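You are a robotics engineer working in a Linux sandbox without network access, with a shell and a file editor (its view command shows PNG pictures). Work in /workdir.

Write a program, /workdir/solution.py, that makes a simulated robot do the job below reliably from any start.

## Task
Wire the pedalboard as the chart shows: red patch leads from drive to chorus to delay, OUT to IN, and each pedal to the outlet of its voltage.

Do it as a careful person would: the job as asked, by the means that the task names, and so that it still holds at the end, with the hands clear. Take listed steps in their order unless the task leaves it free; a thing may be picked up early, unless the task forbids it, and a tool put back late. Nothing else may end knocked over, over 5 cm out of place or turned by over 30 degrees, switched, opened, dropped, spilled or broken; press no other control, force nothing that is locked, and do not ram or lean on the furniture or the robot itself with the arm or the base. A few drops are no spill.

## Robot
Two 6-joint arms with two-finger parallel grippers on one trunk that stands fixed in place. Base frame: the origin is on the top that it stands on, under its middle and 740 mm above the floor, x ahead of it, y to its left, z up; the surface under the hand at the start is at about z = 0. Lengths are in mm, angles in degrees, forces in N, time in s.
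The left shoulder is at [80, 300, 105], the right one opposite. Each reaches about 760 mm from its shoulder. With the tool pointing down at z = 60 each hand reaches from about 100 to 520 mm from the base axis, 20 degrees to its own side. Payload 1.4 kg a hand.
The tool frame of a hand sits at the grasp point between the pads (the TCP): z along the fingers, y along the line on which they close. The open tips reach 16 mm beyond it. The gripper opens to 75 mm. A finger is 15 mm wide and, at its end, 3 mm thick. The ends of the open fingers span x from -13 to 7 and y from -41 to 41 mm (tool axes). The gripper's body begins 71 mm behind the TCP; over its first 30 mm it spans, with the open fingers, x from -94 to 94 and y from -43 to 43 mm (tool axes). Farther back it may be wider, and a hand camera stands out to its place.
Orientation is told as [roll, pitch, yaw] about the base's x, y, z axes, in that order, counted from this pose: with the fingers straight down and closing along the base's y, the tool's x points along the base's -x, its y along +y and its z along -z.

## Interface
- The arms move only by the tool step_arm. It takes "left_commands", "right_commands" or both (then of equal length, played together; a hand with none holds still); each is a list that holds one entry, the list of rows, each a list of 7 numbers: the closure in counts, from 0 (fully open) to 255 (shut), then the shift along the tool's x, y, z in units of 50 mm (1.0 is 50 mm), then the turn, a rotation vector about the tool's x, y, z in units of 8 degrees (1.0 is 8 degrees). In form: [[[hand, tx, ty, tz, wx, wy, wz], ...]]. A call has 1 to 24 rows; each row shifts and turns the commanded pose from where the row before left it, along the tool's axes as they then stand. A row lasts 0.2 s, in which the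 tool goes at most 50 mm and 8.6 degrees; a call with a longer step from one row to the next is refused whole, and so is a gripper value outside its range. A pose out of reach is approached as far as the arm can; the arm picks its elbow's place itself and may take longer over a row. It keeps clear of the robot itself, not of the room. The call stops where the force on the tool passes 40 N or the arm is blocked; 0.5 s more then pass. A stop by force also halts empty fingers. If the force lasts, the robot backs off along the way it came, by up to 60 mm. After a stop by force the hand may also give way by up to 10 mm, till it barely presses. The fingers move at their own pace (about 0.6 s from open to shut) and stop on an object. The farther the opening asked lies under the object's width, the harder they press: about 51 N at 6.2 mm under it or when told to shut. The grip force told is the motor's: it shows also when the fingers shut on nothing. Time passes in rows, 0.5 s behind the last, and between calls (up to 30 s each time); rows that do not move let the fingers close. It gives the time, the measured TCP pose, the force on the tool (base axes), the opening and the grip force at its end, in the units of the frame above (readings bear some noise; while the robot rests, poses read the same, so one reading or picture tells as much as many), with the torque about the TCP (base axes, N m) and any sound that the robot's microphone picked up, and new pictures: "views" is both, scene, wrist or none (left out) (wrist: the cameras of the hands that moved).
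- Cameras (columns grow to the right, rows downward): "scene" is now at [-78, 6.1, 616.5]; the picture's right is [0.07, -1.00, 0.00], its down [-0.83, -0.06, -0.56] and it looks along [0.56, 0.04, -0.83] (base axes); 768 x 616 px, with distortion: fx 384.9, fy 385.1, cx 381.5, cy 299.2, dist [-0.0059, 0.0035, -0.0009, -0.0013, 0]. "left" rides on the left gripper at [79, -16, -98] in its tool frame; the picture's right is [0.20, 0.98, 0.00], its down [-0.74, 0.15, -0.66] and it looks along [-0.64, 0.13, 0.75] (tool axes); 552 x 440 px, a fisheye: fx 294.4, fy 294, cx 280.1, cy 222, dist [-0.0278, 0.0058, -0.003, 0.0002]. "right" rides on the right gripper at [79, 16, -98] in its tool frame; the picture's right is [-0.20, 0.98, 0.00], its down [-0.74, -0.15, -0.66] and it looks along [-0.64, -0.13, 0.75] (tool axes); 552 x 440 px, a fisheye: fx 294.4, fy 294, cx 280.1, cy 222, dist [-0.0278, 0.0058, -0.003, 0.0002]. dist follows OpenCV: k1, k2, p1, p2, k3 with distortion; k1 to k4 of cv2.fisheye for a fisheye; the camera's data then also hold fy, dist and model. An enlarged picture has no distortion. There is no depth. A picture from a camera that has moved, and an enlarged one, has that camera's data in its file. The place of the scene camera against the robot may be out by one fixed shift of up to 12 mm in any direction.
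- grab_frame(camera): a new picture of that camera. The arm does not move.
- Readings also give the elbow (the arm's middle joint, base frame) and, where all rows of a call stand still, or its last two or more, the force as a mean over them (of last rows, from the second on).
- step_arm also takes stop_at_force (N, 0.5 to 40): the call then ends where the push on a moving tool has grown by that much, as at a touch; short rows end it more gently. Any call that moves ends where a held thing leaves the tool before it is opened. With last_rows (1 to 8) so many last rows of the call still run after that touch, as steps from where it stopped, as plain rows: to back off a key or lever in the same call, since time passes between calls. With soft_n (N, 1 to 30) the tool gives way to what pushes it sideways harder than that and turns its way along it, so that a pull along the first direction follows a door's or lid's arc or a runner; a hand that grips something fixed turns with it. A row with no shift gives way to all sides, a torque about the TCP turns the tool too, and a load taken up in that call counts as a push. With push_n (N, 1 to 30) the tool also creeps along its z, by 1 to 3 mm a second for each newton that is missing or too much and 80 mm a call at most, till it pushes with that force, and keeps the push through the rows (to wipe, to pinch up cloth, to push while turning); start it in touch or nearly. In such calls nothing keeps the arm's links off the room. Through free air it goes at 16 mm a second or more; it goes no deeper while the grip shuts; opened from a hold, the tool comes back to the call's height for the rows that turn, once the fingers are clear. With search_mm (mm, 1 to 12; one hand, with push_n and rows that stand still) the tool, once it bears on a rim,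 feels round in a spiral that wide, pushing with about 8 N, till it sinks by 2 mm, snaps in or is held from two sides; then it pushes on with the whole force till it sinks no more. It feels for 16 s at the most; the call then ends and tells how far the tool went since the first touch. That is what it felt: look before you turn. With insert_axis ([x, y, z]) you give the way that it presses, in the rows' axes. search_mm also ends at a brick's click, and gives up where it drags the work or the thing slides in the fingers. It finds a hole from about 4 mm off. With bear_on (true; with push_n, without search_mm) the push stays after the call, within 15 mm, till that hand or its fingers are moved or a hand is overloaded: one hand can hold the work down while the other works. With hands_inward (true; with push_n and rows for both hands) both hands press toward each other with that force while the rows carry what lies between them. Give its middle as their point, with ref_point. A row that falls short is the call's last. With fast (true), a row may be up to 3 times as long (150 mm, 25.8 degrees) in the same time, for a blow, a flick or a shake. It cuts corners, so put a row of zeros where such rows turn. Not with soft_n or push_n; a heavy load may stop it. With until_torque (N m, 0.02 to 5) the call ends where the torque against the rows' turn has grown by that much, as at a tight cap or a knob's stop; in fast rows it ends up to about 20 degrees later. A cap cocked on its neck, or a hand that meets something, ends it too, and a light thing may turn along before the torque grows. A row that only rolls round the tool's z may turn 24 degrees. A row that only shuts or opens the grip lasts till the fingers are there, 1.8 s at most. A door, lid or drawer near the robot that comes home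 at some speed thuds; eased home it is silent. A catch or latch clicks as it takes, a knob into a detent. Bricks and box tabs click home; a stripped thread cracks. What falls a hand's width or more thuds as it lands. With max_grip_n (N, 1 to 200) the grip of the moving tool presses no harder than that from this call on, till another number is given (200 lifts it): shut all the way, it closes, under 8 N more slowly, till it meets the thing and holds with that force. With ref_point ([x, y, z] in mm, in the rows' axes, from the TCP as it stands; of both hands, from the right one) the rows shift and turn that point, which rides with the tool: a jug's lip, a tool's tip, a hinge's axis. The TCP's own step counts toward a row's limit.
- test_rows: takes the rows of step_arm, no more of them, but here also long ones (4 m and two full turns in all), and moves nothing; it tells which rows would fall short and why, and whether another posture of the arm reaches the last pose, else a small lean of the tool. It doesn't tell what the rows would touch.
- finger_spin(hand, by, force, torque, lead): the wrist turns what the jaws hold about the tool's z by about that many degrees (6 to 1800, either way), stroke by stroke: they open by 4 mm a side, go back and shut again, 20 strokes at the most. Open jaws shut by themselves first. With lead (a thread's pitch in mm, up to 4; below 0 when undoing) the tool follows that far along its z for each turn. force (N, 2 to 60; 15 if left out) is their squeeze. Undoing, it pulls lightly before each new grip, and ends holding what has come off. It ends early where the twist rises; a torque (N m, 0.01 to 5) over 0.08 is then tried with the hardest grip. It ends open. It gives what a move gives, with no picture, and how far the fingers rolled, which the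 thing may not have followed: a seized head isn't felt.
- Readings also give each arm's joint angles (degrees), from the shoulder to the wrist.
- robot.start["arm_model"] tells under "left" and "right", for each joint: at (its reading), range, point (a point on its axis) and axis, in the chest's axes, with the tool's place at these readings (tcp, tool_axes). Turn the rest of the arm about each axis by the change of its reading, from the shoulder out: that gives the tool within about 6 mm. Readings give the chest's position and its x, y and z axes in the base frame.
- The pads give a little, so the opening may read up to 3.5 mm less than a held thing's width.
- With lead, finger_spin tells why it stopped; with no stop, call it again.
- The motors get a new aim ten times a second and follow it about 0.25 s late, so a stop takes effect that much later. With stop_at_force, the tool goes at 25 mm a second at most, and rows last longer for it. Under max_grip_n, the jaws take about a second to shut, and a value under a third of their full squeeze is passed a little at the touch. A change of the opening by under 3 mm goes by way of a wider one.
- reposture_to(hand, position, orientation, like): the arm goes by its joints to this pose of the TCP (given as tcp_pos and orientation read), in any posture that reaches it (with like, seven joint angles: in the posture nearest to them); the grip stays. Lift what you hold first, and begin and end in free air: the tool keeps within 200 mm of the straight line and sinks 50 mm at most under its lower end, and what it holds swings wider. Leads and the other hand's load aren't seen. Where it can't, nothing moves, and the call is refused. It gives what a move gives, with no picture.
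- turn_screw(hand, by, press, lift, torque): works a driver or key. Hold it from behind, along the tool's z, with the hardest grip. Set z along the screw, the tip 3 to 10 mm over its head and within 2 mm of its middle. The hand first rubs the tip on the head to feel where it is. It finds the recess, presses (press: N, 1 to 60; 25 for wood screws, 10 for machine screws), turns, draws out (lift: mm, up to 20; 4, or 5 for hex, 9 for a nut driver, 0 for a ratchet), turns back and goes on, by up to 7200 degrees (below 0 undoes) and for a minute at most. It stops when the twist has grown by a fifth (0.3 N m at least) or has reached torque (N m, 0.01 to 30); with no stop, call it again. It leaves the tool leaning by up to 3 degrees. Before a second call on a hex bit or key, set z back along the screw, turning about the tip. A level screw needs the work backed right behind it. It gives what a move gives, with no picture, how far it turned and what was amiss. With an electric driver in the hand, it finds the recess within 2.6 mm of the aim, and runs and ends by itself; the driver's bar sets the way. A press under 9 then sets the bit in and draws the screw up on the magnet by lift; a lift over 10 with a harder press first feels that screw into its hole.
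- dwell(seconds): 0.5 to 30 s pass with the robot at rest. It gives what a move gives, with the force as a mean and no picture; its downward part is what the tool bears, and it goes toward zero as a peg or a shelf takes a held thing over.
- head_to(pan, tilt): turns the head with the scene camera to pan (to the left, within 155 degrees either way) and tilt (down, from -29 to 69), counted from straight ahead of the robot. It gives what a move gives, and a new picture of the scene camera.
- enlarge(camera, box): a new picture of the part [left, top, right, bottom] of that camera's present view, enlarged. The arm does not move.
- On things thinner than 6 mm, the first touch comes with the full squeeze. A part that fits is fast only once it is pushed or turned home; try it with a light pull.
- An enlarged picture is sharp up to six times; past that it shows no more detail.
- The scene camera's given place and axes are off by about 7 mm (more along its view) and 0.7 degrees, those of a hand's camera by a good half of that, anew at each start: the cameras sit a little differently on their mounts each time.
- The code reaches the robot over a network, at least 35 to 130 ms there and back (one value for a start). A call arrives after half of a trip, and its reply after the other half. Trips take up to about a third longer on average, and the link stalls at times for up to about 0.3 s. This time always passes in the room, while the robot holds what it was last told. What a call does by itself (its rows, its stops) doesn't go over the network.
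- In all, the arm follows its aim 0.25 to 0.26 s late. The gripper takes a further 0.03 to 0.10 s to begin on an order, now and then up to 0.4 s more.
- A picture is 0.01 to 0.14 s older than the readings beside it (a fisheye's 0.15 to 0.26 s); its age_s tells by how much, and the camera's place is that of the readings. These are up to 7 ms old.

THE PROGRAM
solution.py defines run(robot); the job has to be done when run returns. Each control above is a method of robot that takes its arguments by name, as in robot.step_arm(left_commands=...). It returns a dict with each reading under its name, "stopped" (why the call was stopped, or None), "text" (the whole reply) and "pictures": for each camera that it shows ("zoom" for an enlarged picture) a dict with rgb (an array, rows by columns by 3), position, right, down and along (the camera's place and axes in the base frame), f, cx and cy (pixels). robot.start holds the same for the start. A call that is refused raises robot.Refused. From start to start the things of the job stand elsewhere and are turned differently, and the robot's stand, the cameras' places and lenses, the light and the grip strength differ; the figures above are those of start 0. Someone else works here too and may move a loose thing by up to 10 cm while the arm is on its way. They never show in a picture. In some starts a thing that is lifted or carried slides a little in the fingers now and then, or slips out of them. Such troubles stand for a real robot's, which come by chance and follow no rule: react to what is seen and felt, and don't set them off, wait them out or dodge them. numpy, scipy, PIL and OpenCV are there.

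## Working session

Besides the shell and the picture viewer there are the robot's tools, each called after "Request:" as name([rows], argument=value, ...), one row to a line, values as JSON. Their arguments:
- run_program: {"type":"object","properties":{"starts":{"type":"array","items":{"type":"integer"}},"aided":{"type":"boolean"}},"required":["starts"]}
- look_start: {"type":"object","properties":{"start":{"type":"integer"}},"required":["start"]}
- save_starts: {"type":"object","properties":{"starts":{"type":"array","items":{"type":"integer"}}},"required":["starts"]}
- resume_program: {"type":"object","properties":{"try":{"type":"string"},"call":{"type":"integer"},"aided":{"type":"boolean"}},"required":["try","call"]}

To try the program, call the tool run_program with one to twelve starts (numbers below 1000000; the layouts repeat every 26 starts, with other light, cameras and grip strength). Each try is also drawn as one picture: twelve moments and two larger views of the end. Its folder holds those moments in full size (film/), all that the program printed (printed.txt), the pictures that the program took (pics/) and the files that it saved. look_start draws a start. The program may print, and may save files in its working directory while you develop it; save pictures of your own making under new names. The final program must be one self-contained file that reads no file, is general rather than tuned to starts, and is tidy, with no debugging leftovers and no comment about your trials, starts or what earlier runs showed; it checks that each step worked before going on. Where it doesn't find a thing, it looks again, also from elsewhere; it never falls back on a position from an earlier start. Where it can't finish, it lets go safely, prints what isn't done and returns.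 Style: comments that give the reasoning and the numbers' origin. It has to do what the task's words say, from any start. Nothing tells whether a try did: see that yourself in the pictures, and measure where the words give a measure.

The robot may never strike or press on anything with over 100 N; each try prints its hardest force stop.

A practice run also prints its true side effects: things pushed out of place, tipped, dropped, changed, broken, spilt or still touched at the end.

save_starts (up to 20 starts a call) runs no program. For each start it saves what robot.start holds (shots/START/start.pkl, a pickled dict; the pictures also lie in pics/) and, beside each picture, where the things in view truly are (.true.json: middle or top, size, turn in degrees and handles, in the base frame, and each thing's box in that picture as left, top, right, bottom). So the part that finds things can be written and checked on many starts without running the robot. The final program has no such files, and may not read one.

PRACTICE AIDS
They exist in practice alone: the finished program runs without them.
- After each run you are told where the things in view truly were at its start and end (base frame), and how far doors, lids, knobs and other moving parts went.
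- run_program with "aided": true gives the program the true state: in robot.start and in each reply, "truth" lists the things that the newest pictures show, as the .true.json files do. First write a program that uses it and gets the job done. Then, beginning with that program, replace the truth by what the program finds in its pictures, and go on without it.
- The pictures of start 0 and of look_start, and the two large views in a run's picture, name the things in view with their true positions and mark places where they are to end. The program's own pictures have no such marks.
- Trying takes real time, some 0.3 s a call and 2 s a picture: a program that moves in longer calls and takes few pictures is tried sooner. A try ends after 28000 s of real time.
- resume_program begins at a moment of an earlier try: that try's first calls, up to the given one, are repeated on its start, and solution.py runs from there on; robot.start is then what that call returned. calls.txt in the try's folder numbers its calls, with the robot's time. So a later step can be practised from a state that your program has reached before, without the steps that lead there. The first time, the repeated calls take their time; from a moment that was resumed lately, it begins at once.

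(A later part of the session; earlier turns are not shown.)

```bash
cd /workdir && cat src/80_plan.py
```

```text
# ---------------------------------------------------------------------------------------------
# Weighing moves. Costs are in rough units of risk: 0 is a clean move, 4 is as bad as a move more.
# ---------------------------------------------------------------------------------------------
NEVER = 1000.0
TABLE_X, TABLE_Y = TABLE[..., 0], TABLE[..., 1]
PATCH_ZONE = (TABLE_Y > -40) & (TABLE_X < 0)      # where the red leads are handled, and end as loops
FRONT = (TABLE_Y > -200) & (TABLE_X < 0)          # that, and where both arms reach to hand a plug over


def leeway(arm, tool):
    """Degrees left to the arm's nearest joint limit, at a pose and on rising from it."""
    return np.minimum(arm.slack(tool), arm.slack(tool.shifted(LIFT * Z)))


def toll(slack):
    """What a pose costs an arm: nothing well within its joints' ranges, NEVER at their ends."""
    return np.where(slack < 4, NEVER, 2 * ramp(slack, 15, 0))


def strain(arm, tool):
    return toll(leeway(arm, tool))


def socket_strain(arm, kind, socket, held):
    way = [[x, 0, z] for x in (kind.home + 4, -16) for z in (0, CARRY - SOCKET_Z)]
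    return toll(arm.slack(Pose(p=SOCKETS[socket] + way) @ held.inv()).min())


def distances(taken):
    """From each cell to the nearest taken one; below zero within them."""
    inside, outside = (cv2.distanceTransform(m.astype(np.uint8), cv2.DIST_L2, 3) for m in (taken, ~taken))
    return outside - inside


def hoisting_place(bench, arm):
    """The nearest place to the hand that is well off the board, and where the arm reaches all the way up."""
    places = TABLE[::15, ::15, :2][distances(bench.overhead.board)[::15, ::15] > 60]
    slack = np.min([arm.slack(aloft(arm, places, z)) for z in np.linspace(130, TOP, 6)], 0)
    return places[np.argmin(np.linalg.norm(places - arm.pose(CORNER)[:2], axis=1) + 25 * toll(slack - 4))]


class Move:
    """Something an arm could do with an end: "plug" it in, "carry" it to a spot, "tow" it, or "hoist"
    it, lay its mate at a spot and plug it in. tools: where the hand takes hold, and where it lets go."""

    def __init__(self, cost, what, end, arm, tools, **details):
        self.what, self.end, self.arm, self.tools = what, end, arm, tools
        self.held = self.socket = self.spot = self.path = self.opening = None
        tried = end.tried + end.mate.tried * (what == "tow")
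        self.cost = float(cost) + 2.0 * tried.count(what)          # don't go on with what doesn't help
        self.__dict__.update(details)


class Ground:
    """The table as it matters to one loose end: what else lies there, and what can be done with it.

    socket: where it is to go next, if anywhere. reserved: a map of where it must not lie."""

    def __init__(self, bench, end, socket=None, reserved=False):
        self.bench, self.end, self.kind, self.socket = bench, end, end.kind, socket
        self.grip = grip_on(end.kind, end.kind.grips[0], 20)
        self.takers = [arm for arm in bench.arms if socket and any(
            socket_strain(arm, end.kind, socket, grip_on(end.kind, end.kind.grips[0], pitch)) < NEVER
            for pitch in (20, 30))] or bench.arms
        maps = bench.overhead.maps
        self.things = (np.maximum(maps["solid"], maps["red"]) > 0.5).astype(np.uint8)
        for other in bench.ends:
            if other.socket:                      # the map shows raised cables out of their place
                paint(self.things, SOCKETS[other.socket] - [0 * X, 1.5 * other.kind.length * X], 5, 1)
            elif other.seen:
                paint(self.things, other.seen.at(np.array([4, other.kind.back - 4])), 2 * other.kind.radius, 1)
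        self.all = distances(self.things > 0)
        self.others = self.without((end, 130))
        # Besides, a plug is hard to take within 45 mm of the board or where it can't be seen.
        self.off_table = (maps["hidden"] > 0) | ((TABLE_X > -30) & (np.abs(TABLE_Y) < 268))
        self.off_table |= (TABLE_X < bench.left.base.p[0] + PLINTH) | (TABLE_Y < -520)
        self.barred = self.off_table | reserved

    def without(self, *parts):
        """The map of things without some plugs, each with a length of its cable, and their shadows."""
        things = self.things.copy()
        for end, length in parts:
            if end.seen:
                paint(things, end.seen.at(np.array([2, end.kind.length - 4])), 2 * end.kind.radius + 6, 0)
                paint(things, end.cable[:int(length / LINK)], 2 * end.kind.cable_radius + 5, 0)
        return cv2.morphologyEx(things, cv2.MORPH_OPEN, disc(3)) > 0

    def awkward(self, free, plugs):
        """How hard a stack of lying plugs would be to take for the socket, given a map of free distances."""
        room = free[cells(plugs.at(np.linspace(0, self.kind.length, 5)[:, None]))].min(0)
        tool = plugs.pose @ self.grip.inv()
        slack = np.max([leeway(arm, tool) for arm in self.takers], 0)
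        return np.maximum(0, 28 - room) / 4 + (9 if self.socket else 4) * ramp(slack, 30, 0) ** 2

    def crowding(self, s, reverse):
        """What it costs that other things lie where the fingers come down."""
        plug, r = self.end.seen, self.kind.radius
        along, aside = np.meshgrid(s + (1 if reverse else -1) * np.arange(-3, 15.0), np.arange(r + 4, r + 11))
        return 16 * max(self.others[cells(plug.at(along) + side * aside[..., None] * way_of(plug.yaw + 90))].mean()
                        for side in (-1, 1))

    def covering(self):
        """What it costs that a cable runs onto the plug, as an unbroken straight line shows. If it
        lies on top, it gets shut in between the fingers and carried off, and pulls its own plugs out."""
        plug, maps = self.end.seen, self.bench.overhead.maps
        starts = plug.at(np.arange(0, self.kind.back + 3, 2.0)) + np.array([-3, 0, 3])[:, None, None] * way_of(plug.yaw + 90)
        rays = cells(starts.reshape(-1, 1, 1, 2) + way_of(np.arange(0, 360, 6.0))[:, None] * np.arange(36)[:, None])
        unbroken = np.cumprod(np.maximum(maps["solid"][rays], maps["red"][rays]) > 0.5, -1)
        foreign = self.others & (distances(self.bench.overhead.board) > 12)       # the board and its shadow are dark too
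        return 9 * ramp((unbroken * foreign[rays]).sum(-1).max(), 9, 17)

    def opening(self, move):
        """The fingers come down as wide apart as the neighbours allow, up to 11 mm a side."""
        towing, tool = move.what == "tow", move.tools[0]
        radius, things = (self.kind.cable_radius, self.things) if towing else (self.kind.radius, self.others)
        for opening in (2 * radius + 22, 2 * radius + 16):
            aside = np.arange(radius + 7, opening / 2 + 7)
            under = tool(list(itertools.product((-6, 0, 6, 10), np.r_[-aside, aside], CORNER[2:])))
            if not things[cells(under)].any() and self.bench.room(tool, opening) > 5:
                return opening
        return opening_for(radius)

    def grips(self):
        """The ways to take the plug: cost, arm, its pose in tool axes, and whether it can go into
        a socket when held so."""
        kind, plug = self.kind, self.end.seen
        doubt = self.covering() + 20 * max(0, 0.75 - plug.score)
        for reverse, pitch, shorter in itertools.product((False, True), (20, 30, 8), (0, 11)):
            options = []
            for s in kind.grips:
                s -= 14 * reverse + shorter       # the pads reach 14 mm ahead of their corners
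                held = grip_on(kind, s, pitch, reverse)
                room = self.bench.room(plug.pose @ held.inv(), opening_for(kind.radius))
                options.append((self.crowding(s, reverse) + self.bench.missed(plug.at(s)) + 0.2 * len(options)
                                + max(0, 5 - room) / 2 + NEVER * (room < 0.5), held))
            cost, held = min(options, key=lambda option: option[0])
            for arm in self.bench.arms:
                total = cost + doubt + abs(pitch - 20) / 12 + shorter / 11 + strain(arm, plug.pose @ held.inv())
                if total < NEVER:
                    yield total, arm, held, pitch >= 20 and not (reverse or shorter)

    def reach_of_cable(self, points, length):
        """The cost of drawing a point of the lead to these places, with that much cable to its mate."""
        mate = self.end.mate
        if not mate.socket:
            return 0.0
        span = np.linalg.norm(points - SOCKETS[mate.socket][:2] - (self.kind.home - self.kind.length) * X[:2], axis=-1)
        return 50 * np.maximum(0, (span + 20) / max(length, 1) - 0.8)

    def over_loops(self, points):
        """The cost of drawing a power lead to these places across the red loops, which would prop it up."""
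        if self.kind is PATCH or not self.bench.ends[0].socket:
            return 0.0
        mate = self.end.mate
        anchor = SOCKETS[mate.socket][:2] - 60 * X[:2] if mate.socket else (mate.seen or self.end.seen).middle
        red = cv2.dilate(self.bench.overhead.maps["red"], disc(21)) > 0.5
        return 12.0 * red[cells(np.linspace(points, anchor, 40))].any(0)

    def carries(self, cost, arm, held):
        """The best spots to lay the plug with this grip."""
        kind, plug = self.kind, self.end.seen
        spots = np.array(list(itertools.product(range(-70, -300, -15), range(-440, 300, 15), range(-100, 101, 20))), float)
        middles, yaws = spots[:, :2], spots[:, 2]
        laid, swing = Lying(kind, middles, yaws), (plug.yaw - yaws + 180) % 360 - 180
        sprung = Lying(kind, middles, yaws + np.clip(0.4 * swing, -40, 40))       # let go, the cable turns it back
        free = distances(self.others | self.barred)
        total = (np.maximum(self.awkward(free, laid), self.awkward(free, sprung))
                 + np.linalg.norm(middles - plug.middle, axis=1) / 150 + np.abs(swing) / 70
                 + self.reach_of_cable(laid.at(kind.length), kind.cable) + strain(arm, laid.pose @ held.inv())
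                 + self.over_loops(laid.at(kind.length)))
        for k in np.argsort(total)[:30]:
            spot = Lying(kind, middles[k], yaws[k])
            tools = [plug.pose @ held.inv(), spot.pose @ held.inv()]
            if total[k] < NEVER and self.bench.room(tools[1], opening_for(kind.radius)) > 8:
                yield Move(cost + 3 + total[k], "carry", self.end, arm, tools, held=held, spot=spot)

    def doubts(self, line):
        """For each point of a traced cable: at how many points before it another cable runs so
        close that the trace could have changed over to it."""
        aside = unit(np.gradient(line, axis=0)) @ [[0, 1], [-1, 0]]
        offsets = np.array([-3.5, -2, 2, 3.5]) + 2 * self.kind.cable_radius * np.array([-1, -1, 1, 1])
        return np.cumsum((self.all[cells(line + offsets[:, None, None] * aside)] < 0).any(0))

    def tows(self, with_mate=False, length=None):
        """The best ways to tow the plug by its cable. Like a trailer, the piece from the pinch to
        the plug swings into line with the pull: tan(a / 2) shrinks by e for each of its lengths.
        length: how much cable there is to the other plug, if not all of it."""
        end, kind, line = self.end, self.kind, self.end.cable
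        if len(line) < 8:
            return
        doubts = 0.25 * self.doubts(line) + 6 * self.bench.overhead.claimed[cells(line)]
        free = distances(self.without((end, kind.cable), *[(end.mate, 0)] * int(with_mate)) | self.barred)
        ways, lengths = (a.ravel() for a in np.meshgrid(np.arange(0, 360, 15.0), np.arange(30, 240, 25.0)))
        pulls, options = lengths[:, None] * way_of(ways), []

        def trail(plug, pinch, arc):
            rod = pinch - plug.middle
            askew = (heading(rod) - ways + 180) % 360 - 180
            swing = np.degrees(2 * np.arctan(np.tan(np.radians(askew / 2)) * np.exp(-lengths / np.linalg.norm(rod)))) - askew
            taut = (np.abs(askew) < 80) & (np.linalg.norm(rod) > 0.7 * (arc + kind.body / 2 + 10))
            middles = np.where(taut[:, None], pinch + pulls - np.linalg.norm(rod) * way_of(heading(rod) + swing), plug.middle)
            return taut, Lying(kind, middles, plug.yaw + swing * taut), swing

        for i in range(4, len(line) - 3, 2):
            pinch, yaw, rest = line[i], heading(line[i - 2] - line[i + 2]), (length or kind.cable) - i * LINK
            if self.all[cells(pinch)] > 1 or self.bench.overhead.maps["hidden"][cells(pinch)]:
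                continue
            fingers = pinch + np.array([-10, 10])[:, None] * way_of(yaw + 90)
            taut, plugs, swing = trail(end.seen, pinch, i * LINK)
            cost = (self.awkward(free, plugs) + lengths / 150 + np.abs(swing) / 40 + i * LINK / 300 + NEVER * ~taut
                    + self.reach_of_cable(pinch + pulls, rest) + self.bench.missed(pinch) + self.over_loops(pinch + pulls) + doubts[i]
                    + 1.5 * max(0, 7 - self.all[cells(fingers)].min())            # a neighbour could be caught
                    + (max(0, 120 - rest) / 8 if end.mate.socket else 0))         # there it hangs in the air
            if with_mate:
                mates = trail(end.mate.seen, pinch, rest)[1]
                cost += self.awkward(free, mates) + np.maximum(0, 30 - np.linalg.norm(mates.middle - plugs.middle, axis=1)) / 2
            for arm, way in itertools.product(self.bench.arms, (yaw, yaw + 180)):
                first = strain(arm, fingers_at([*pinch, 0], way, 5))
                if first < NEVER:
                    total = cost + first + strain(arm, fingers_at(np.c_[pinch + pulls, 0 * ways], way + swing, 5))
                    options += [(total[k], arm, pinch, way, pulls[k], swing[k], plugs.middle[k], plugs.yaw[k])
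                                for k in np.argsort(total)[:10] if total[k] < NEVER]
        for cost, arm, pinch, yaw, pull, swing, *spot in sorted(options, key=lambda option: option[0])[:250]:
            tools = [fingers_at([*(pinch + t * pull), 0], yaw + t * swing, 5) for t in np.linspace(0, 1, 5)]
            if all(self.bench.room(tool, opening_for(kind.cable_radius)) > 4 for tool in tools):
                yield Move(3.5 + cost, "tow", end, arm, tools, spot=Lying(kind, *spot))

    def pay_out(self, arm, socket):
        """The best way to lay this end, with its lead hanging from a hand that is bound for a socket:
        cost, spot and the hand's path. That runs straight back from the plug, and then round by a
        detour that takes up the cable's length."""
        kind, bench = self.kind, self.bench
        spots = np.array(list(itertools.product(range(-250, 200, 15), range(-490, -40, 15), range(-60, 101, 20))), float)
        laid = Lying(kind, spots[:, :2], spots[:, 2])
        free = distances(self.without((self.end, kind.cable), (self.end.mate, kind.cable)) | self.barred)
        ground = distances(self.off_table | PATCH_ZONE)
        cost = (np.mean([self.awkward(free, Lying(kind, laid.middle, laid.yaw + off)) for off in (-20, 20)], 0)
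                + np.maximum(0, 50 - free[cells(laid.middle)]) / 10 + np.maximum(0, 10 - free[cells(laid.at(-DRAG))]) / 6
                + NEVER * (ground[cells(laid.at(-DRAG))] < -12) + toll(arm.slack(aloft(arm, laid.at(-DRAG), TOP))))
        best = np.argsort(cost)[:80]
        detours = np.array(list(itertools.product(range(-260, 200, 30), range(-520, -40, 30))), float)
        k, detours = np.repeat(best, len(detours)), np.tile(detours, (len(best), 1))
        goal = SOCKETS[socket][:2] + 0 * detours
        corners = np.stack([laid.at(-DRAG)[k], laid.at(100)[k], detours, goal - [120, 0], goal - [65, 0]], 1)
        legs = np.diff(corners, axis=1) @ [1, 1j]
        along = np.cumsum(np.abs(legs), 1) - np.abs(legs)
        length = np.abs(legs).sum(1)
        shares = ramp((length[:, None] * np.linspace(0, 1, 20))[..., None] - along[:, None], 0, np.abs(legs)[:, None] + 1e-6)
        paths = corners[:, :1] + shares @ np.diff(corners, axis=1)
        plugs = np.array([end.seen.middle for end in bench.ends
                          if end.seen and not end.socket and end not in (self.end, self.end.mate)] + [TABLE[0, 0, :2]])
        cost = (cost[k] + np.abs(length - HANG) / 50
                + (np.maximum(0, np.abs(np.angle(legs[:, 1:] / (legs[:, :-1] + 1e-6), deg=True)) - 90) / 30).sum(1)
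                + np.maximum(0, 25 - ground[cells(paths[:, 3:-1])].min(1)) / 6
                + np.maximum(0, 70 - np.linalg.norm(paths[:, 7:] - laid.middle[k, None], axis=-1).min(1)) / 8
                + (np.maximum(0, 35 - np.linalg.norm(paths[:, :, None] - plugs, axis=-1).min(1)) / 12).sum(1))
        order = np.argsort(cost)[:3000]
        slack = arm.slack(aloft(arm, paths[order].reshape(-1, 2), heights_along(paths[order]).ravel()))
        cost = cost[order] + toll(slack.reshape(len(order), -1).min(1) - 4)
        chosen = order[cost.argmin()]
        return cost.min(), Lying(kind, laid.middle[k[chosen]], laid.yaw[k[chosen]]), paths[chosen]

    def all_carries(self):
        best = {}
        for cost, arm, held, _ in sorted(self.grips(), key=lambda grip: grip[0]):
            best.setdefault((arm, held.R[0, 0] > 0), (cost, arm, held))
        return [move for grip in best.values() for move in itertools.islice(self.carries(*grip), 3)]

    def moves(self, mates=None):
        """All that is worth weighing for this end. mates: the ground for its mate, if the lead is to be hoisted."""
        moves = []
        # A plug that may belong to another lead is better laid out in the open first, where its cable shows.
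        doubt = 2 * max(0, 4 - self.end.sureness) * bool(self.end.mate.socket)
        for cost, arm, held, forward in self.grips() if self.socket else []:
            cost += doubt + socket_strain(arm, self.kind, self.socket, held) if forward else NEVER
            if cost < NEVER:
                moves.append(Move(cost, "plug", self.end, arm, [self.end.seen.pose @ held.inv()], held=held, socket=self.socket))
        moves = [move for move in moves if move.arm.clears(move.tools)]
        others = [] if any(move.cost < 3.5 for move in moves) else self.all_carries() + list(itertools.islice(self.tows(), 8))
        if mates:                                 # whatever comes first, the mate has to be laid in the end
            ways = {arm: mates.pay_out(arm, self.socket) for arm in self.takers}
            least = min(way[0] for way in ways.values())
            for k, move in enumerate(moves if least < NEVER else []):
                cost, spot, path = ways[move.arm]
                moves[k] = Move(move.cost + cost - least, "hoist", self.end, move.arm, move.tools,
                                held=move.held, socket=self.socket, spot=spot, path=path)
            if not others and not any(move.cost < 3.5 for move in moves):
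                others = self.all_carries()
        return [move for move in moves + others if move.cost < NEVER]
```

```bash
cd /workdir && cat src/90_job.py
```

```text
# ---------------------------------------------------------------------------------------------
# The job
# ---------------------------------------------------------------------------------------------
# The chart: patch leads from OUT to IN; the supply's outlets are 12 V, 18 V and 9 V from the left,
# and drive, chorus and delay take 9 V, 12 V and 18 V. The red leads come first, as the power
# leads will lie across them. Of these the longest run leads, so that no fixed cable takes up its
# slack. Each connection begins at its right socket, which leaves the other plug free on the left.
CHART = [(PATCH, ("delay", IN), ("chorus", OUT)), (PATCH, ("chorus", IN), ("drive", OUT)),
         (BARREL, ("supply", 2), ("drive", POWER)), (BARREL, ("supply", 0), ("chorus", POWER)),
         (BARREL, ("supply", 1), ("delay", POWER))]
DRIVE, CHORUS, DELAY = CHART[2:]


def lies_in(zone, end):
    return end.kind is BARREL and end.seen is not None and zone[cells(end.seen.middle + 8 * Y[:2])]


def runs_to_board(bench, end):
    """Does a cable of this lead reach the board within half its length?"""
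    edge = distances(bench.overhead.board)
    return any(edge[cells(e.cable[:int(e.kind.cable / 2 / LINK)])].min() < 4 for e in (end, end.mate) if e.seen)


def on_the_supply(bench):
    """Where a cable lies across the blank strip between the supply's name and its voltages, if one does."""
    y, half, _, top, _ = BOXES["supply"]
    strip = grid([26, y, top + BARREL.cable_radius], Y, X, half - 4, 3, 0.5)
    shade = np.nan_to_num(bench.views[1].sample(strip)).max(-1).min(0)
    return strip[len(strip) // 2, shade < 0.5 * np.median(shade)]


def best_of(moves):
    """The cheapest move that keeps the arm clear of the robot itself."""
    return next((move for move in sorted(moves, key=lambda move: move.cost) if move.arm.clears(move.tools)), None)


def off_the_supply(bench, loose):
    """A move that draws a lead off the supply, if it lies over it with its plugs behind the board.
    None if there is no need."""
    ends = [end for end in loose if end.seen and end.seen.middle[0] > BOARD[1][0] and end.tried.count("tow") < 2]
    on_cable = on_the_supply(bench)
    if not ends or not len(on_cable):
        return None
    end, pinch = max(ends, key=lambda end: end.seen.middle[1]), on_cable[len(on_cable) // 2]
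    tools = [fingers_at(pinch - BARREL.cable_radius * Z, 0, 5), fingers_at([-40, BOARD[0][1] - 130, 0], 0, 5)]
    return Move(0, "tow", end, bench.right, tools, opening=25, spot=Lying(BARREL, tools[1].p + 170 * unit(X + Y / 2), 25))


def make_room(bench, loose):
    """A move that gets a power plug out of where a red loop is going to cover it. None if there is no need."""
    for end in sorted((end for end in loose if lies_in(PATCH_ZONE, end)), key=lambda end: end.seen.middle[1]):
        if len(end.tried + end.mate.tried) < 5:
            ground = Ground(bench, end, None, PATCH_ZONE)
            moves = list(itertools.islice(ground.tows(lies_in(PATCH_ZONE, end.mate)), 8))
            if not any(move.cost < 14 for move in moves):
                moves += ground.all_carries()
            move = best_of(moves)
            if move:
                return move
    return None


def against(end):
    """What speaks against beginning a connection with this end."""
    plug, mate = end.seen, end.mate.seen or end.seen
    if end.kind is PATCH:                         # the right plug of the lead that lies farther right
        left = (mate.middle - plug.middle) @ way_of(plug.yaw + 90) < 0
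        return 8 * left + (plug.middle + mate.middle) @ [0.02, 0.05] + 4 * (end.mate.seen is None)
    return 0.5 * end.traced                       # a cable that can be traced all along is in no knot


def begin(bench, ends, link, reserved=None):
    """The best move towards beginning a connection with one of these ends. A free power lead is
    hoisted on the way. reserved: where its other plug must not wait."""
    moves = []
    for doubt, end in sorted(((against(end), end) for end in ends), key=lambda choice: choice[0]):
        if not any(move.cost < doubt for move in moves):
            mates = None
            if end.kind is BARREL and not end.caught:
                mates = Ground(bench, end.mate, *((link[2], PATCH_ZONE) if reserved is None else (None, reserved)))
            for move in Ground(bench, end, link[1], PATCH_ZONE * (end.kind is BARREL)).moves(mates):
                move.cost += doubt
                moves.append(move)
    return best_of(moves)


def finish(bench, link):
    """The best move towards the second socket of a connection. If a power lead's second plug is out
    of sight, in doubt or hard to get at, the lead is better drawn out by its first, and laid anew."""
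    first, socket = next((bench.filled[a], b) for a, b in (link[1:], link[:0:-1]) if a in bench.filled)
    end = first.mate
    ground = Ground(bench, end, socket, PATCH_ZONE * (end.kind is BARREL))
    move = best_of(ground.moves()) if end.seen else None
    if end.kind is BARREL and not end.caught and first.tried.count("redo") < 2 and not (move and move.cost < 16):
        arm = Ground(bench, first, first.socket).takers[-1]
        cost, spot, path = ground.pay_out(arm, first.socket)
        if cost < NEVER:
            return Move(0, "redo", first, arm, [], held=ground.grip, socket=first.socket, spot=spot, path=path)
    return move


def clear_front(bench):
    """A move that gets a power lead out of the red leads' way; None if there is no need. It is put
    into the supply, and its other plug waits where the arms can hand it over, or else on the right.
    A lead that is lost from sight under the board may be caught there. It goes to the delay at
    once, as that run is the shortest and passes no red loop."""
    loose = [end for end in bench.ends if not end.socket]
    spare = [end for end in loose if lies_in(FRONT, end) and not end.mate.socket]
    links = [link for link in CHART[2:] if not bench.plugs_in(link)]
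    at_board = [end for end in spare if runs_to_board(bench, end)]
    draped = at_board if len(on_the_supply(bench)) else []
    caught = [end for end in spare if end.caught or (end in at_board and not draped and end.traced == UNTRACED)]
    free = [end for end in draped or spare if end not in caught]
    move = off_the_supply(bench, loose)
    if not move and bench.plugs_in(DELAY) == 1 and any(end.caught and end.mate.socket for end in loose):
        move = finish(bench, DELAY)
    if not move and free:
        alone = all(end in (spare[0], spare[0].mate) for end in spare)
        link = CHORUS if CHORUS in links and not alone else links[0]
        move = begin(bench, free, link, None if link is DRIVE else FRONT)
    if not move and caught and DELAY in links:
        for end in caught:
            end.caught = end.mate.caught = True
        move = begin(bench, caught, DELAY)
    return move or make_room(bench, loose)


def next_move(bench, link):
    """The best move towards a connection; None if there is none to be seen."""
    if bench.plugs_in(link):
        return finish(bench, link)
    spare = [end for end in bench.ends if end.kind is link[0] and end.seen and not (end.socket or end.mate.socket)]
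    return (link[0] is PATCH and clear_front(bench)) or begin(bench, spare, link)


def search(bench, link):
    """A plug that is needed isn't in sight. Look down with the hand cameras where it was and where
    its cable leads; failing that, tow the cable to draw the plug out of its hiding place."""
    lost = [end for end in bench.ends if end.kind is link[0] and not end.socket and not end.seen]
    places = [end.mate.cable[-1] for end in lost if end.mate.seen] + [end.places[-1].middle for end in lost if end.places]
    if any(not end.mate.seen for end in lost):
        places += [np.array(place) for place in itertools.product((-200.0, -80.0), (150, 0, -150, -300))] + [np.array([90.0, -340])]
    print("SEARCH", places)
    bench.look([place for k, place in enumerate(places) if not k or apart(place[None], np.array(places[:k])) > 50])
    move = next_move(bench, link)
    for end in sorted(lost, key=lambda end: not end.mate.socket):
        if not move and not end.seen and end.mate.seen and len(end.mate.cable) > 10:
            # Act as if the plug lay where the trace from the other end becomes unsure.
            sure = (Ground(bench, end).doubts(end.mate.cable) < 20).sum()
            line = end.cable = end.mate.cable[:max(sure, 36)][::-1]
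            yaw = heading(line[0] - line[2])
            end.seen = Lying(end.kind, line[0] + (end.kind.body / 2 + 10) * way_of(yaw), yaw)
            move = best_of(itertools.islice(Ground(bench, end).tows(length=len(line) * LINK), 8))
    return move


def detour(move):
    """The poses that a plug passes on its way from the table, and the height at which it travels."""
    end, plug = move.end, move.end.seen
    if move.what == "plug" and end.kind is PATCH and not end.mate.socket:
        # The stiff red lead moves as a U. Drawn in low from the left, its other plug lags on that side.
        ways = (plug_pose([x, SOCKETS[move.socket][1] + aside, 30], 0)
                for aside in (100, 70, 40) for x in (min(plug.middle[0] + 30, -90), -90, -65, -45))
        return [way for way in ways if move.arm.slack(way @ move.held.inv()) > 12][:1], SOCKET_Z + 10
    # A plug from beside the board goes round the corner rather than drag its cable over the boxes.
    return [plug_pose([-50, plug.middle[1], CARRY], plug.yaw)] * int(plug.middle[0] > -20 and move.path is None), CARRY


def perform(bench, move):
    end, arm, plug, held = move.end, move.arm, move.end.seen, move.held
    end.tried.append(move.what)
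    print("STEP", move.what, bench.ends.index(end), end.seen.middle, round(end.seen.yaw), arm.side, "cost", round(move.cost, 1),
          move.socket, move.spot and (move.spot.middle.round().tolist(), round(move.spot.yaw)),
          (move.tools[0](CORNER)[:2].round().tolist(), move.tools[-1](CORNER)[:2].round().tolist()) if move.what == "tow" else
          ("pitch", round(np.degrees(np.arcsin(move.held.R[2, 0]))), "rev" * bool(move.held.R[0, 0] > 0)))
    note("move", what=move.what, path=move.path, spot=move.spot and (move.spot.middle, move.spot.yaw))
    via, height = detour(move)
    bench.misses.append(move.tools[0](CORNER)[:2] if move.tools else plug.middle)
    if move.what == "redo":
        Plugging(bench, arm, end, move.socket, held).pull_out()
    else:
        arm.opening = move.opening or Ground(bench, end).opening(move)
        if move.what == "tow":
            tow(arm, end, move.tools[0], move.tools[-1])
            end.places.append(move.spot)
            bench.misses.pop()
            return
        held = pick(bench, arm, end, move.held, 25 if height < CARRY else CARRY - end.kind.radius)
    try:
        if move.what == "carry":
            lay(arm, end, move.held, move.spot, via)
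        else:
            if socket_strain(arm, end.kind, move.socket, held) == NEVER:
                raise Setback(f"the {end.kind.name} plug sits too askew in the {arm.side} hand")
            if move.path is not None:
                hoist(arm, end, hoisting_place(bench, arm))
                bench.paid_out(end, move.spot)
                pay_out(arm, end, move.path)
            plugging = Plugging(bench, arm, end, move.socket, held)
            plugging.approach(via, height)
            plugging.insert()
    except Setback as setback:
        print("   first", setback)
        if arm.holding and arm.gap > 3 and not end.socket:        # lay it where it is easy to take again
            sink(arm)
            end.seen = plug
            spot = next((carry.spot for carry in Ground(bench, end, move.socket).carries(0, arm, move.held)), plug)
            back = (arm.pose @ move.held).shifted(-20 * X)
            lay(arm, end, move.held, spot, [back, raised(back, CARRY)])
        raise
    bench.misses.pop()


def hands_off(bench):
    """After a setback: lower what a hand still holds, let go and rise."""
    for arm in bench.arms:
        if not arm.parked:
            try:
                if arm.holding:
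                    sink(arm)
                tip = arm.pose(CORNER)
                if arm.holding and tip[2] > 20 and distances(bench.overhead.board)[cells(tip)] > 30:
                    arm.move(arm.pose.shifted((5 - tip[2]) * Z), speed=20, free=False)
                let_go(arm)
            except Setback as setback:
                print("SETBACK2", setback)


def reseat(bench, end, depth):
    """Take a plugged end again, and push it home."""
    held = grip_on(end.kind, end.kind.grips[0], 20)
    arm = min(bench.arms, key=lambda arm: socket_strain(arm, end.kind, end.socket, held))
    print("STEP reseat", end.socket, depth)
    end.tried.append("reseat")
    plugging = Plugging(bench, arm, end, end.socket, held)
    plugging.take_again(end.kind.home if depth is None else depth)
    plugging.press()
    let_go(arm)


def unseated(bench):
    """The plugged ends that don't show to be home, with their depths. The picture is good to 1.5 mm,
    so one that was heard or felt to go home gets twice that."""
    doubtful = {}
    for end, depth in bench.depths().items():
        if depth is not None and depth > end.kind.home - (3.0 if end.home else 1.5):
            end.home = True
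        elif not (end.home and end.tried[-1:] == ["reseat"]):
            end.home, doubtful[end] = False, depth
    return doubtful


def off_the_robot(bench):
    """If a power lead's loop lies against the robot's foot, draw it towards the board and aside.
    Returns whether there was such a loop, and a place to pinch it."""
    maps, end = bench.overhead.maps, bench.filled[DELAY[2]]
    ahead, aside, _ = np.moveaxis(bench.left.base.inv()(TABLE) - PLINTH * X, -1, 0)
    cables = (maps["solid"] > 0.5) & (ahead > 0) & (ahead < 110) & (np.abs(aside) < 215)      # between the shoulders
    parts = cv2.connectedComponents(cv2.dilate(cables.astype(np.uint8), disc(5)))[1] * cables
    near = ahead < 10
    loops = np.isin(parts, np.intersect1d(parts[near & cables], parts[ahead > 60]))
    print("   nearest", ahead[cables & (distances(~cables) > 1)].min(initial=110))
    if not loops.any() or end.tried.count("tow") > 3:
        return False
    points, tips, options = TABLE[loops][::3, :2], TABLE[loops & near][:, :2], []
    for yaw, arm, shift in itertools.product(range(-120, 121, 15), bench.arms, (-60, 60)):
        line = points[:, None] + np.arange(-10, 11, 2.0)[:, None] * way_of(yaw)
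        beside = np.mean([cables[cells(line + off * way_of(yaw + 90))].mean(1) for off in (-11, -8, -5, 5, 8, 11)], 0)
        tools = [fingers_at((points + pull) @ [X, Y], yaw, 5) for pull in ([0, 0], [50, shift])]
        costs = (10 * (1 - cables[cells(line)].mean(1)) + 30 * beside + apart(points, tips) / 30 + (shift > 0)
                 + sum(strain(arm, tool) for tool in tools) + bench.missed(points))
        options.append((costs.min(), arm, [Pose(tool.R, tool.p[costs.argmin()]) for tool in tools]))
    move = best_of(Move(cost, "tow", end, arm, tools) for cost, arm, tools in options if cost < NEVER)
    if move:
        print("STEP loop", 0, move.arm.side, "cost", move.cost, [tool(CORNER) for tool in move.tools])
        end.tried.append("tow")
        bench.misses.append(move.tools[0](CORNER)[:2])
        move.arm.opening = opening_for(BARREL.cable_radius)
        tow(move.arm, end, *move.tools)
    return bool(move)


def advance(bench):
    """Take the job one step on from a fresh look. Returns False when no step is left to take."""
    bench.look()
    note("look", bench=bench)
    for arm in bench.arms:
        if len(arm.sights) < 2:
            bench.calibrate(arm)
            return True
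    filled = bench.filled.values()
    if len(filled) == len(bench.ends) or not all(end.home for end in filled):
        for end, depth in unseated(bench).items():
            if end.tried.count("reseat") < 3:
                reseat(bench, end, depth)
                return True
    for link in CHART:
        move = bench.plugs_in(link) < 2 and (next_move(bench, link) or search(bench, link))
        if move:
            perform(bench, move)
            return True
    return len(filled) == len(bench.ends) and off_the_robot(bench)


def run(robot):
    bench = Bench(robot)
    for _ in range(STEPS):
        try:
            if not advance(bench):
                break
        except (Setback, robot.Refused) as setback:
            print("SETBACK", setback)
            hands_off(bench)
    try:
        for arm in bench.arms:
            arm.park()
    except Setback as setback:
        print("Not parked:", setback)
    filled = bench.filled
    print("DONE" if len(filled) == 10 and all(end.home for end in bench.ends) else "STUCK")
    for kind, *sockets in CHART:
        if not all(socket in filled and filled[socket].home for socket in sockets):
            print(f"Not done: the {kind.name} lead between the {sockets[0][0]} and the {sockets[1][0]}.")
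```

```bash
cd /workdir && cat src/60_bench.py src/40_plug.py
```

```text
# ---------------------------------------------------------------------------------------------
# The bench: what is known of the scene, and how it is kept up to date
# ---------------------------------------------------------------------------------------------
def hand_points(opening):
    """Points on the outside of the fingers, the gripper's body, its camera and the wrist (tool axes)."""
    points = [(x, side * (opening / 2 + out), CORNER[2] - up)
              for up in (0, 7, 15, 25, 40, 60) for side in (-1, 1) for out in (0, 3 + 0.4 * up)
              for x in np.linspace(-1 - 0.75 * up, 6 + 0.3 * up, 4)]
    points += itertools.product((-94, -60, -25, 10), (-48, 0, 48), (-71, -130))
    points += itertools.product((71, 105), (-33, 0, 33), (-88, -122))
    return np.array(points, float)


class Bench:
    def __init__(self, robot):
        self.robot = robot
        self.left, self.right = self.arms = [Arm(robot, side) for side in ("left", "right")]
        self.left.other, self.right.other = self.right, self.left
        self.ends = [End(kind) for kind in [PATCH] * 4 + [BARREL] * 6]
        for k, end in enumerate(self.ends):
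            end.mate = self.ends[k ^ 1]
        self.beliefs = {PATCH: {}, BARREL: {}}    # what speaks against each way to pair the plugs
        self.scene = self.views = self.overhead = None
        self.labels = []
        self.misses = []                          # where fingers have come down in vain

    @property
    def filled(self):
        return {end.socket: end for end in self.ends if end.socket}

    def plugs_in(self, link):
        """How many of a connection's two sockets are filled."""
        return sum(socket in self.filled for socket in link[1:])

    @property
    def marks(self):
        return [mark for mark in HOLES if mark.socket not in self.filled] + self.labels

    def missed(self, points):
        """What it costs to take hold where that has failed before."""
        return 4 * sum(np.linalg.norm(points - miss, axis=-1) < 15 for miss in self.misses)

    def paid_out(self, end, spot):
        """Note that the lead has hung from this end, so that the plug now at the spot is its mate."""
        end.mate.places, end.mate.laid = [spot], True
        beliefs = self.beliefs[end.kind]
        beliefs.update({pairing: CERTAIN for pairing in beliefs if frozenset((end, end.mate)) not in pairing})

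    def enlarge_table(self, wide):
        """Three-fold enlargements of the table: left and right in front of the board, and beside it."""
        return [enlarged(self.robot, "scene", wide, wide.pixels(np.array([x, y, 0.0])), np.array([256, 205]))
                for x, y in ((-130, 130), (-130, -280), (110, -370))]

    def find_frame(self):
        """Find the board for the first time, turning the head if it has to. Returns the pictures."""
        for pan, tilt in ((0, 56), (15, 52), (-15, 52), (0, 45)):
            wide = View(self.robot.head_to(pan=pan, tilt=tilt)["pictures"]["scene"])
            board = find_board(wide)
            if board is None:
                continue
            wide.pose = board.inv() @ wide.told
            coarse_register(wide, [12, 12, 12, 0.8, 0.8, 0.8])
            views = self.enlarge_table(wide)
            if len(register(views[:2], self.marks, [10, 10, 10, 0.5, 0.5, 0.5], (8, 3))) < 6:
                continue
            wide.pose = views[2].pose = views[0].pose
            self.labels = print_marks(views[:2])
            base = wide.pose @ wide.told.inv()    # the robot stands on the same table, so it is level
            board = base.inv()
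            for arm in self.arms:
                arm.base = Pose(turn(heading(board.R[:, 0]) * Z), board.p * [1, 1, 0]).inv()
            self.scene = wide
            return views
        raise Setback("the pedalboard isn't in sight")

    def follow_frame(self):
        """The head stands still, so what its pictures show to have changed is the board's slide
        over the table. The frame goes with the board. Returns the pictures, None if it is lost."""
        wide = View(self.robot.grab_frame(camera="scene")["pictures"]["scene"])
        wide.pose = before = self.scene.pose
        flat = [15, 15, 0.01, 0.001, 0.001, 3]
        for search in (False, True):
            if search:
                wide.pose = self.left.base.inv() @ before
                board = find_board(wide)
                if board is None:
                    return None
                wide.pose = board.inv() @ wide.pose
                coarse_register(wide, [20, 20, 0.01, 0.001, 0.001, 2])
            views = self.enlarge_table(wide)
            if len(register(views[:2], self.marks, flat, (8, 3))) >= 8:
                wide.pose = views[2].pose = views[0].pose
                for arm in self.arms:
                    arm.base = wide.pose @ before.inv() @ arm.base
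                self.scene = wide
                return views
        return None

    def look_down(self, place):
        """A map of the table round a place, from a hand camera 230 mm above it. None if none gets there."""
        options = [(arm, tool_pose([*(place + 30 * way_of(yaw)), 130], yaw)) for arm in self.arms for yaw in range(-90, 91, 30)]
        options = [(arm, tool) for arm, tool in options if arm.slack(tool) > 6 and self.room(tool, OPEN) > 15]
        if not options:
            return None
        arm, tool = max(options, key=lambda option: option[0].slack(option[1]))
        arm.move(tool, speed=48, rest=2)
        view = arm.zoom(place @ [X, Y] + 70 * np.array([X, -X, Y, -Y]))
        arm.park()
        return Overhead([view])

    def look(self, closer_at=()):
        """Take the arms out of the way, and find the board and all loose plugs."""
        closer = [maps for maps in map(self.look_down, closer_at) if maps]
        for arm in self.arms:
            arm.park()
        views = (self.scene and self.follow_frame()) or self.find_frame()
        self.overhead, self.views = Overhead(views + [self.scene]), views
        for hole, view in itertools.product(HOLES, views[:2]):    # a plug can be pulled out again by its cable
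            if hole.socket in self.filled and hole.find(view, 2.5, tones(view)[0]) is not None:
                print("SETBACK came out", hole.socket)
                self.filled[hole.socket].unplug()
        for kind in (PATCH, BARREL):
            ends = [end for end in self.ends if end.kind is kind]
            if not all(end.socket for end in ends):
                identify(self.overhead, ends, {end: self.projected(end) for end in ends if end.socket},
                         self.beliefs[kind], closer)

    def projected(self, end):
        """Where a plug in a socket shows in the table's plane."""
        kind = end.kind
        boot = self.overhead.shows_at(SOCKETS[end.socket] + (kind.home - kind.length) * X)
        return Lying(kind, boot + (kind.body / 2 + 10) * X, 0.0)

    def depths(self):
        """How deep each plug sits in its socket, by six-fold enlargements; None where it doesn't show clearly."""
        depths, no_hand = {}, Pose(p=-1000 * Z)
        for name, (y, *_) in BOXES.items():
            ends = [end for socket, end in self.filled.items() if socket[0] == name]
            if ends:
                view = enlarged(self.robot, "scene", self.scene, self.scene.pixels([-20, y, SOCKET_Z]), np.array([128, 103]))
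                register([view], self.marks, [0.5, 0.5, 0.5, 0.05, 0.05, 0.05], (2.5,))
            for end in ends:
                home = Pose(p=SOCKETS[end.socket] + MOUTH + end.kind.home * X)
                plug, strength = fit_plug(view, end.kind, home, [5, 0.5, 0.5, 1, 1], no_hand, 0)
                print("   depth", end.socket, round(strength, 2), plug.minus(home))
                depths[end] = plug.p[0] if strength > 0.25 else None
        return depths

    def sight(self, arm, rough=False):
        """The tool's true pose by the marks that its camera sees; None if they aren't found.
        rough: the arm's model may still be centimetres off, so begin with the boxes' colours."""
        view = arm.view()
        believed = view.pose
        if rough:
            coarse_register(view, [15, 15, 15, 3, 3, 3])
        found = register([view], self.marks, [5, 5, 5, 2, 2, 2] if rough else [3, 3, 3, 1, 1, 1], (12, 6, 2.5))
        print("   sight", arm.side, len(found), view.pose.minus(believed))
        if len(found) < (8 if rough else 3) or sum(not mark.socket for _, mark, _ in found) < 2:
            return None                           # holes alone could be taken for their neighbours
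        return view.pose @ arm.mount.inv()

    def find_fingertips(self, arm):
        """The fingers are what stays dark in pictures from several places over the table; their
        tips show where the camera truly sits."""
        out = 1 if arm is self.left else -1
        arm.opening, brightest = 70, 0
        for k, (x, y) in enumerate(((235, 160), (215, 120), (245, 90), (225, 50), (250, 130), (225, 190), (210, 80))):
            go(arm, arm.base @ tool_pose([x, y * out, 90], -45 * out), speed=48, rest=2)
            tips = arm.zoom(arm.pose([CORNER + 40 * Y, CORNER - 40 * Y]))
            tips.rgb = brightest = np.maximum(brightest, tips.rgb)
            tips.pose = arm.mount
            shift = fingertip_shift(tips, arm.gap)
            print("   tips", shift)
            if k >= 2 and shift is not None:
                arm.mount = arm.mount.shifted(-shift)
                return
        raise Setback(f"the {arm.side} camera doesn't show the fingertips clearly")

    def calibrate(self, arm):
        """Look at the board from several postures, to learn the arm's errors."""
        self.find_fingertips(arm)
        out = 1 if arm is self.left else -1
        middle = BOXES["chorus" if arm is self.left else "delay"][0]
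        for x, aside, z, yaw, pitch in ((-170, 70, 90, 10, 5), (-110, 120, 100, -25, 20), (-100, 30, 110, 0, 20),
                                        (-140, -20, 130, 15, 25), (-190, 110, 90, -10, 0), (-130, 60, 90, -15, 15),
                                        (-110, -40, 100, -20, 10), (-90, 80, 100, 10, 10)):
            tool = tool_pose([x, middle + aside * out, z], yaw * out, pitch)
            if len(arm.sights) < 3 and arm.slack(tool) > 8 and arm.room(tool) > 20:
                if arm.move(tool, speed=48, rest=2):
                    arm.park()
                    continue
                tool = self.sight(arm, rough=not arm.sights)
                if tool is not None:
                    arm.learn(tool @ arm.mount)
        print("   errors", arm.errors)
        if len(arm.sights) < 2:
            raise Setback(f"the {arm.side} camera doesn't find the board")

    def obstacles(self):
        """Boxes (low corner, high corner) that the hands must keep out of."""
        boxes = [BOARD,
                 ((175, -220, 0), (400, 220, 320)),               # the chart behind it
                 ((-900, -900, 0), (900, -590, 900))]             # the wall on its right
        for name, (y, half, depth, top, _) in BOXES.items():
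            boxes.append(((0, y - half, 0), (depth, y + half, top)))
            if name in PEDALS:                    # knobs and switch
                boxes.append(((22, y - half, 0), (depth, y + half, top + 22)))
        for socket, end in self.filled.items():
            y, r = SOCKETS[socket][1], end.kind.radius
            boxes.append(((end.kind.home - end.kind.length, y - r, 0), (0, y + r, SOCKET_Z + r)))
            if end.kind is PATCH:                 # its stiff cable stands out before it bends
                boxes.append(((-70, y - 2, 0), (0, y + 2, SOCKET_Z)))
        return np.array(boxes, float)

    def room(self, tool, opening):
        """The least distance between the hand in this pose and an obstacle."""
        points, boxes = tool(hand_points(opening))[:, None], self.obstacles()
        gaps = np.maximum(np.maximum(boxes[:, 0] - points, points - boxes[:, 1]), 0)
        return np.linalg.norm(gaps, axis=-1).min()


# ---------------------------------------------------------------------------------------------
# Plugs as the hand cameras see them. A plug's pose has its origin at the tip, and x pointing
# the way it goes in. Sizes in mm, measured in enlarged pictures.
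# ---------------------------------------------------------------------------------------------
class Kind:
    def __init__(self, name, pin, pin_radius, body, radius, boot_radii, cable_radius, cable, home, grips, forces):
        self.name, self.pin, self.body, self.radius, self.cable_radius = name, pin, body, radius, cable_radius
        self.back, self.length = pin + body, pin + body + 10.0
        self.home = home                          # how deep its tip goes into a socket
        self.grips, self.forces = grips, forces
        self.cable = cable                        # its length between the boots
        # radius against distance from the tip: chamfered pin, body, rubber boot
        self.profile = np.array([(0, pin_radius - 1.3), (1.8, pin_radius), (pin, pin_radius), (pin + 0.2, radius),
                                 (self.back - 0.3, radius), (self.back, boot_radii[0]),
                                 (self.length, boot_radii[1]), (self.length + 0.1, cable_radius)])

    def radius_at(self, s):
        return np.interp(s, *self.profile.T, left=0)


PATCH = Kind("patch", 30.0, 3.1, 34.0, 6.85, (4.1, 3.15), 2.3, 268.0, 30.0, (56, 60, 54), (12, 14, 16))
BARREL = Kind("power", 10.0, 2.7, 26.0, 5.4, (3.3, 2.4), 1.7, 520.0, 10.0, (37, 39, 35), (10, 12, 14))
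CORNER = np.array([6.0, 0.0, 16.0])               # between the fingertips' corners on the camera's side (tool axes)


def plug_pose(tip, yaw):
    return Pose(about(Z, yaw), tip)


def heading(v):
    return np.degrees(np.arctan2(v[1], v[0]))


def outline(kind, eye):
    """The plug's edges as seen from `eye` (in the plug's axes): points, tangents, and weights."""
    u = unit(eye * [0, 1, 1])
    v = np.cross(X, u)
    ring = lambda a: np.cos(a) * u + np.sin(a) * v
    edges = []
    for (s0, r0), (s1, r1) in zip(kind.profile, kind.profile[1:]):
        for s in np.arange(s0 + 0.8, s1, 2.0):    # the flanks
            r = r0 + (r1 - r0) * (s - s0) / (s1 - s0)
            for side in (-1, 1):
                edges.append((*(r * ring(side * np.arccos(min(r / (eye @ u), 1))) - s * X), *X, 0.6))
    behind = eye[0] < -kind.length
    for k, arc, weight in ((1, 0, 1.2), (3, 0, 1.0), (4, np.pi, 1.0), (5, 0, 0.7), (6, 0, 0.5)):
        s, r = kind.profile[k]                    # the rims: of each the half that shows as an edge
        for a in arc + (0 if behind else np.pi) + np.linspace(-1.3, 1.3, 13):
            edges.append((*(r * ring(a) - s * X), *ring(a + np.pi / 2), weight))
    edges = np.array(edges)
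    ray = edges[:, None, :3] + unit(eye - edges[:, :3])[:, None] * np.arange(0.5, 40, 0.5)[:, None]
    shows = (np.linalg.norm(ray[..., 1:], axis=-1) > kind.radius_at(-ray[..., 0]) - 0.15).all(1)
    return edges[shows, :3], edges[shows, 3:6], edges[shows, 6]


def behind_fingers(points, eye, gap):
    """Which points (tool axes) the fingers hide: each is a wedge that widens away from its tip."""
    ray = points[:, None] + unit(eye - points)[:, None] * np.arange(1, 70, 1.0)[:, None]
    x, y, up = ray[..., 0], np.abs(ray[..., 1]) - gap / 2, CORNER[2] - ray[..., 2]
    return ((up > 0) & (y > 0) & (y < 3 + 0.4 * up) & (x < CORNER[0] + 0.3 * up) & (x > -1 - 0.75 * up)).any(1)


def edge_maps(rgb, px_per_mm):
    """Strength of edges in eight directions, from 0 to 1; brightness and its changes count little."""
    image = cv2.GaussianBlur(np.log(rgb + 12), (0, 0), max(0.8, 0.12 * px_per_mm))
    gx, gy = (cv2.Sobel(image, cv2.CV_32F, *d) * px_per_mm / 8 for d in ((1, 0), (0, 1)))
    xx, yy, xy = (gx * gx).mean(-1), (gy * gy).mean(-1), (gx * gy).mean(-1)
    maps = []
    for a in np.arange(8) * np.pi / 8:
        c, s = np.cos(a), np.sin(a)
        across = np.sqrt(np.maximum(xx * c * c + 2 * xy * c * s + yy * s * s, 0))
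        along = np.sqrt(np.maximum(xx * s * s - 2 * xy * c * s + yy * c * c, 0))
        g = np.maximum(across - along, 0)
        maps.append(g / (g + 0.3))
    return np.array(maps, np.float32)


def fit_plug(view, kind, guess, sigma, tool, gap):
    """The plug's pose that lays its outline on the picture's edges, searched around a guess.
    sigma: the guess's spread along the plug's x, y, z (mm) and in rise and heading (degrees).
    Returns the pose and the mean edge strength along the outline."""
    px_per_mm = view.f / np.linalg.norm(guess.p - view.pose.p)
    sharp = edge_maps(view.rgb, px_per_mm)
    widened = {mm: np.array([cv2.GaussianBlur(cv2.dilate(m, np.ones((2 * round(mm * px_per_mm / 2) + 1,) * 2)),
                                              (0, 0), mm * px_per_mm / 2) for m in sharp]) for mm in (2.4, 1.0, 0.4)}
    pivot = -(kind.pin + kind.body / 2) * X
    rng, sigma = np.random.default_rng(0), np.array(sigma, float)

    def placed(d):
        R = turn(np.c_[np.zeros(len(d)), -d[:, 3], d[:, 4]])
        return guess.R @ R, guess(pivot + d[:, :3] - R @ pivot)

    def search(mean, cov, maps, count, rounds):
        R, p = placed(mean[None])
        pose = Pose(R[0], p[0])
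        points, tangents, weight = outline(kind, pose.inv()(view.pose.p))
        weight = weight * ~behind_fingers((tool.inv() @ pose)(points), tool.inv()(view.pose.p), gap)
        way = view.pixels(pose(points + 0.1 * tangents)) - view.pixels(pose(points))
        bins = np.rint(np.arctan2(way[:, 0], -way[:, 1]) / (np.pi / 8)).astype(int) % 8
        for _ in range(rounds):
            d = rng.multivariate_normal(mean, cov, count)
            R, p = placed(d)
            px = view.pixels(points @ R.transpose(0, 2, 1) + p[:, None])
            ok = view.inside(px)
            u, v = np.moveaxis(np.rint(px * ok[..., None]).astype(int), -1, 0)
            strength = (maps[bins, v, u] * ok) @ weight / max(weight.sum(), 1)
            score = strength - 0.004 * ((d / sigma) ** 2).sum(1)
            order = np.argsort(-score)[:25]
            mean, cov = d[order].mean(0), 1.5 * np.cov(d[order].T) + np.diag((0.015 * sigma) ** 2)
        return score[order[0]], strength[order[0]], mean, cov

    results = []
    for slide in (0, -1, 1, -2, 2):               # rims can be taken for one another, so start at several places
        mean, cov = slide * 0.8 * sigma * [1, 0, 0, 0, 0], np.diag((sigma * [0.5, 1, 1, 1, 1]) ** 2)
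        for maps, count, rounds in ((widened[2.4], 700, 2 * (sigma[1] > 2)), (widened[1.0], 700, 3), (widened[0.4], 300, 3), (sharp, 200, 5)):
            if rounds:
                score, strength, mean, cov = search(mean, cov, maps, count, rounds)
        results.append((score, strength, mean))
    _, strength, mean = max(results, key=lambda r: r[0])
    R, p = placed(mean[None])
    return Pose(R[0], p[0]), strength


def fingertip_shift(view, gap):
    """How far the fingertips show from where they should be, in a picture whose pose is in tool
    axes; their known distance gives the depth. None if they aren't seen against a plain ground."""
    tips = []
    for side in (-1, 1):
        centre = CORNER + side * (gap / 2 + 1.5) * Y      # a tip is 3 mm thick
        out = unit(np.cross(Y, centre - view.pose.p))
        points = grid(centre, Y, out * np.sign(out[2]), 11, 11, 0.1)
        image = np.nan_to_num(view.sample(points).max(-1))
        dark = image < (np.percentile(image[:30], 5) + np.median(image[-80:])) / 2
        labels = cv2.connectedComponents(dark.astype(np.uint8))[1]
        if not dark[0].any():
            return None
        rows, cols = np.nonzero(labels == np.bincount(labels[0][dark[0]]).argmax())
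        end = cols[(rows > rows.max() - 12) & (rows < rows.max() - 4)]
        if rows.max() > len(image) - 5 or not len(end) or np.ptp(end) > 45:
            return None
        tips.append(points[rows.max(), 0] + 0.1 * end.mean() * Y)
    span = tips[1] - tips[0]
    shift = view.pose.p + (np.mean(tips, 0) - view.pose.p) * (gap + 3) / np.linalg.norm(span) - CORNER
    return shift if np.hypot(span[0], span[2]) < 2 and np.linalg.norm(shift) < 14 else None
```

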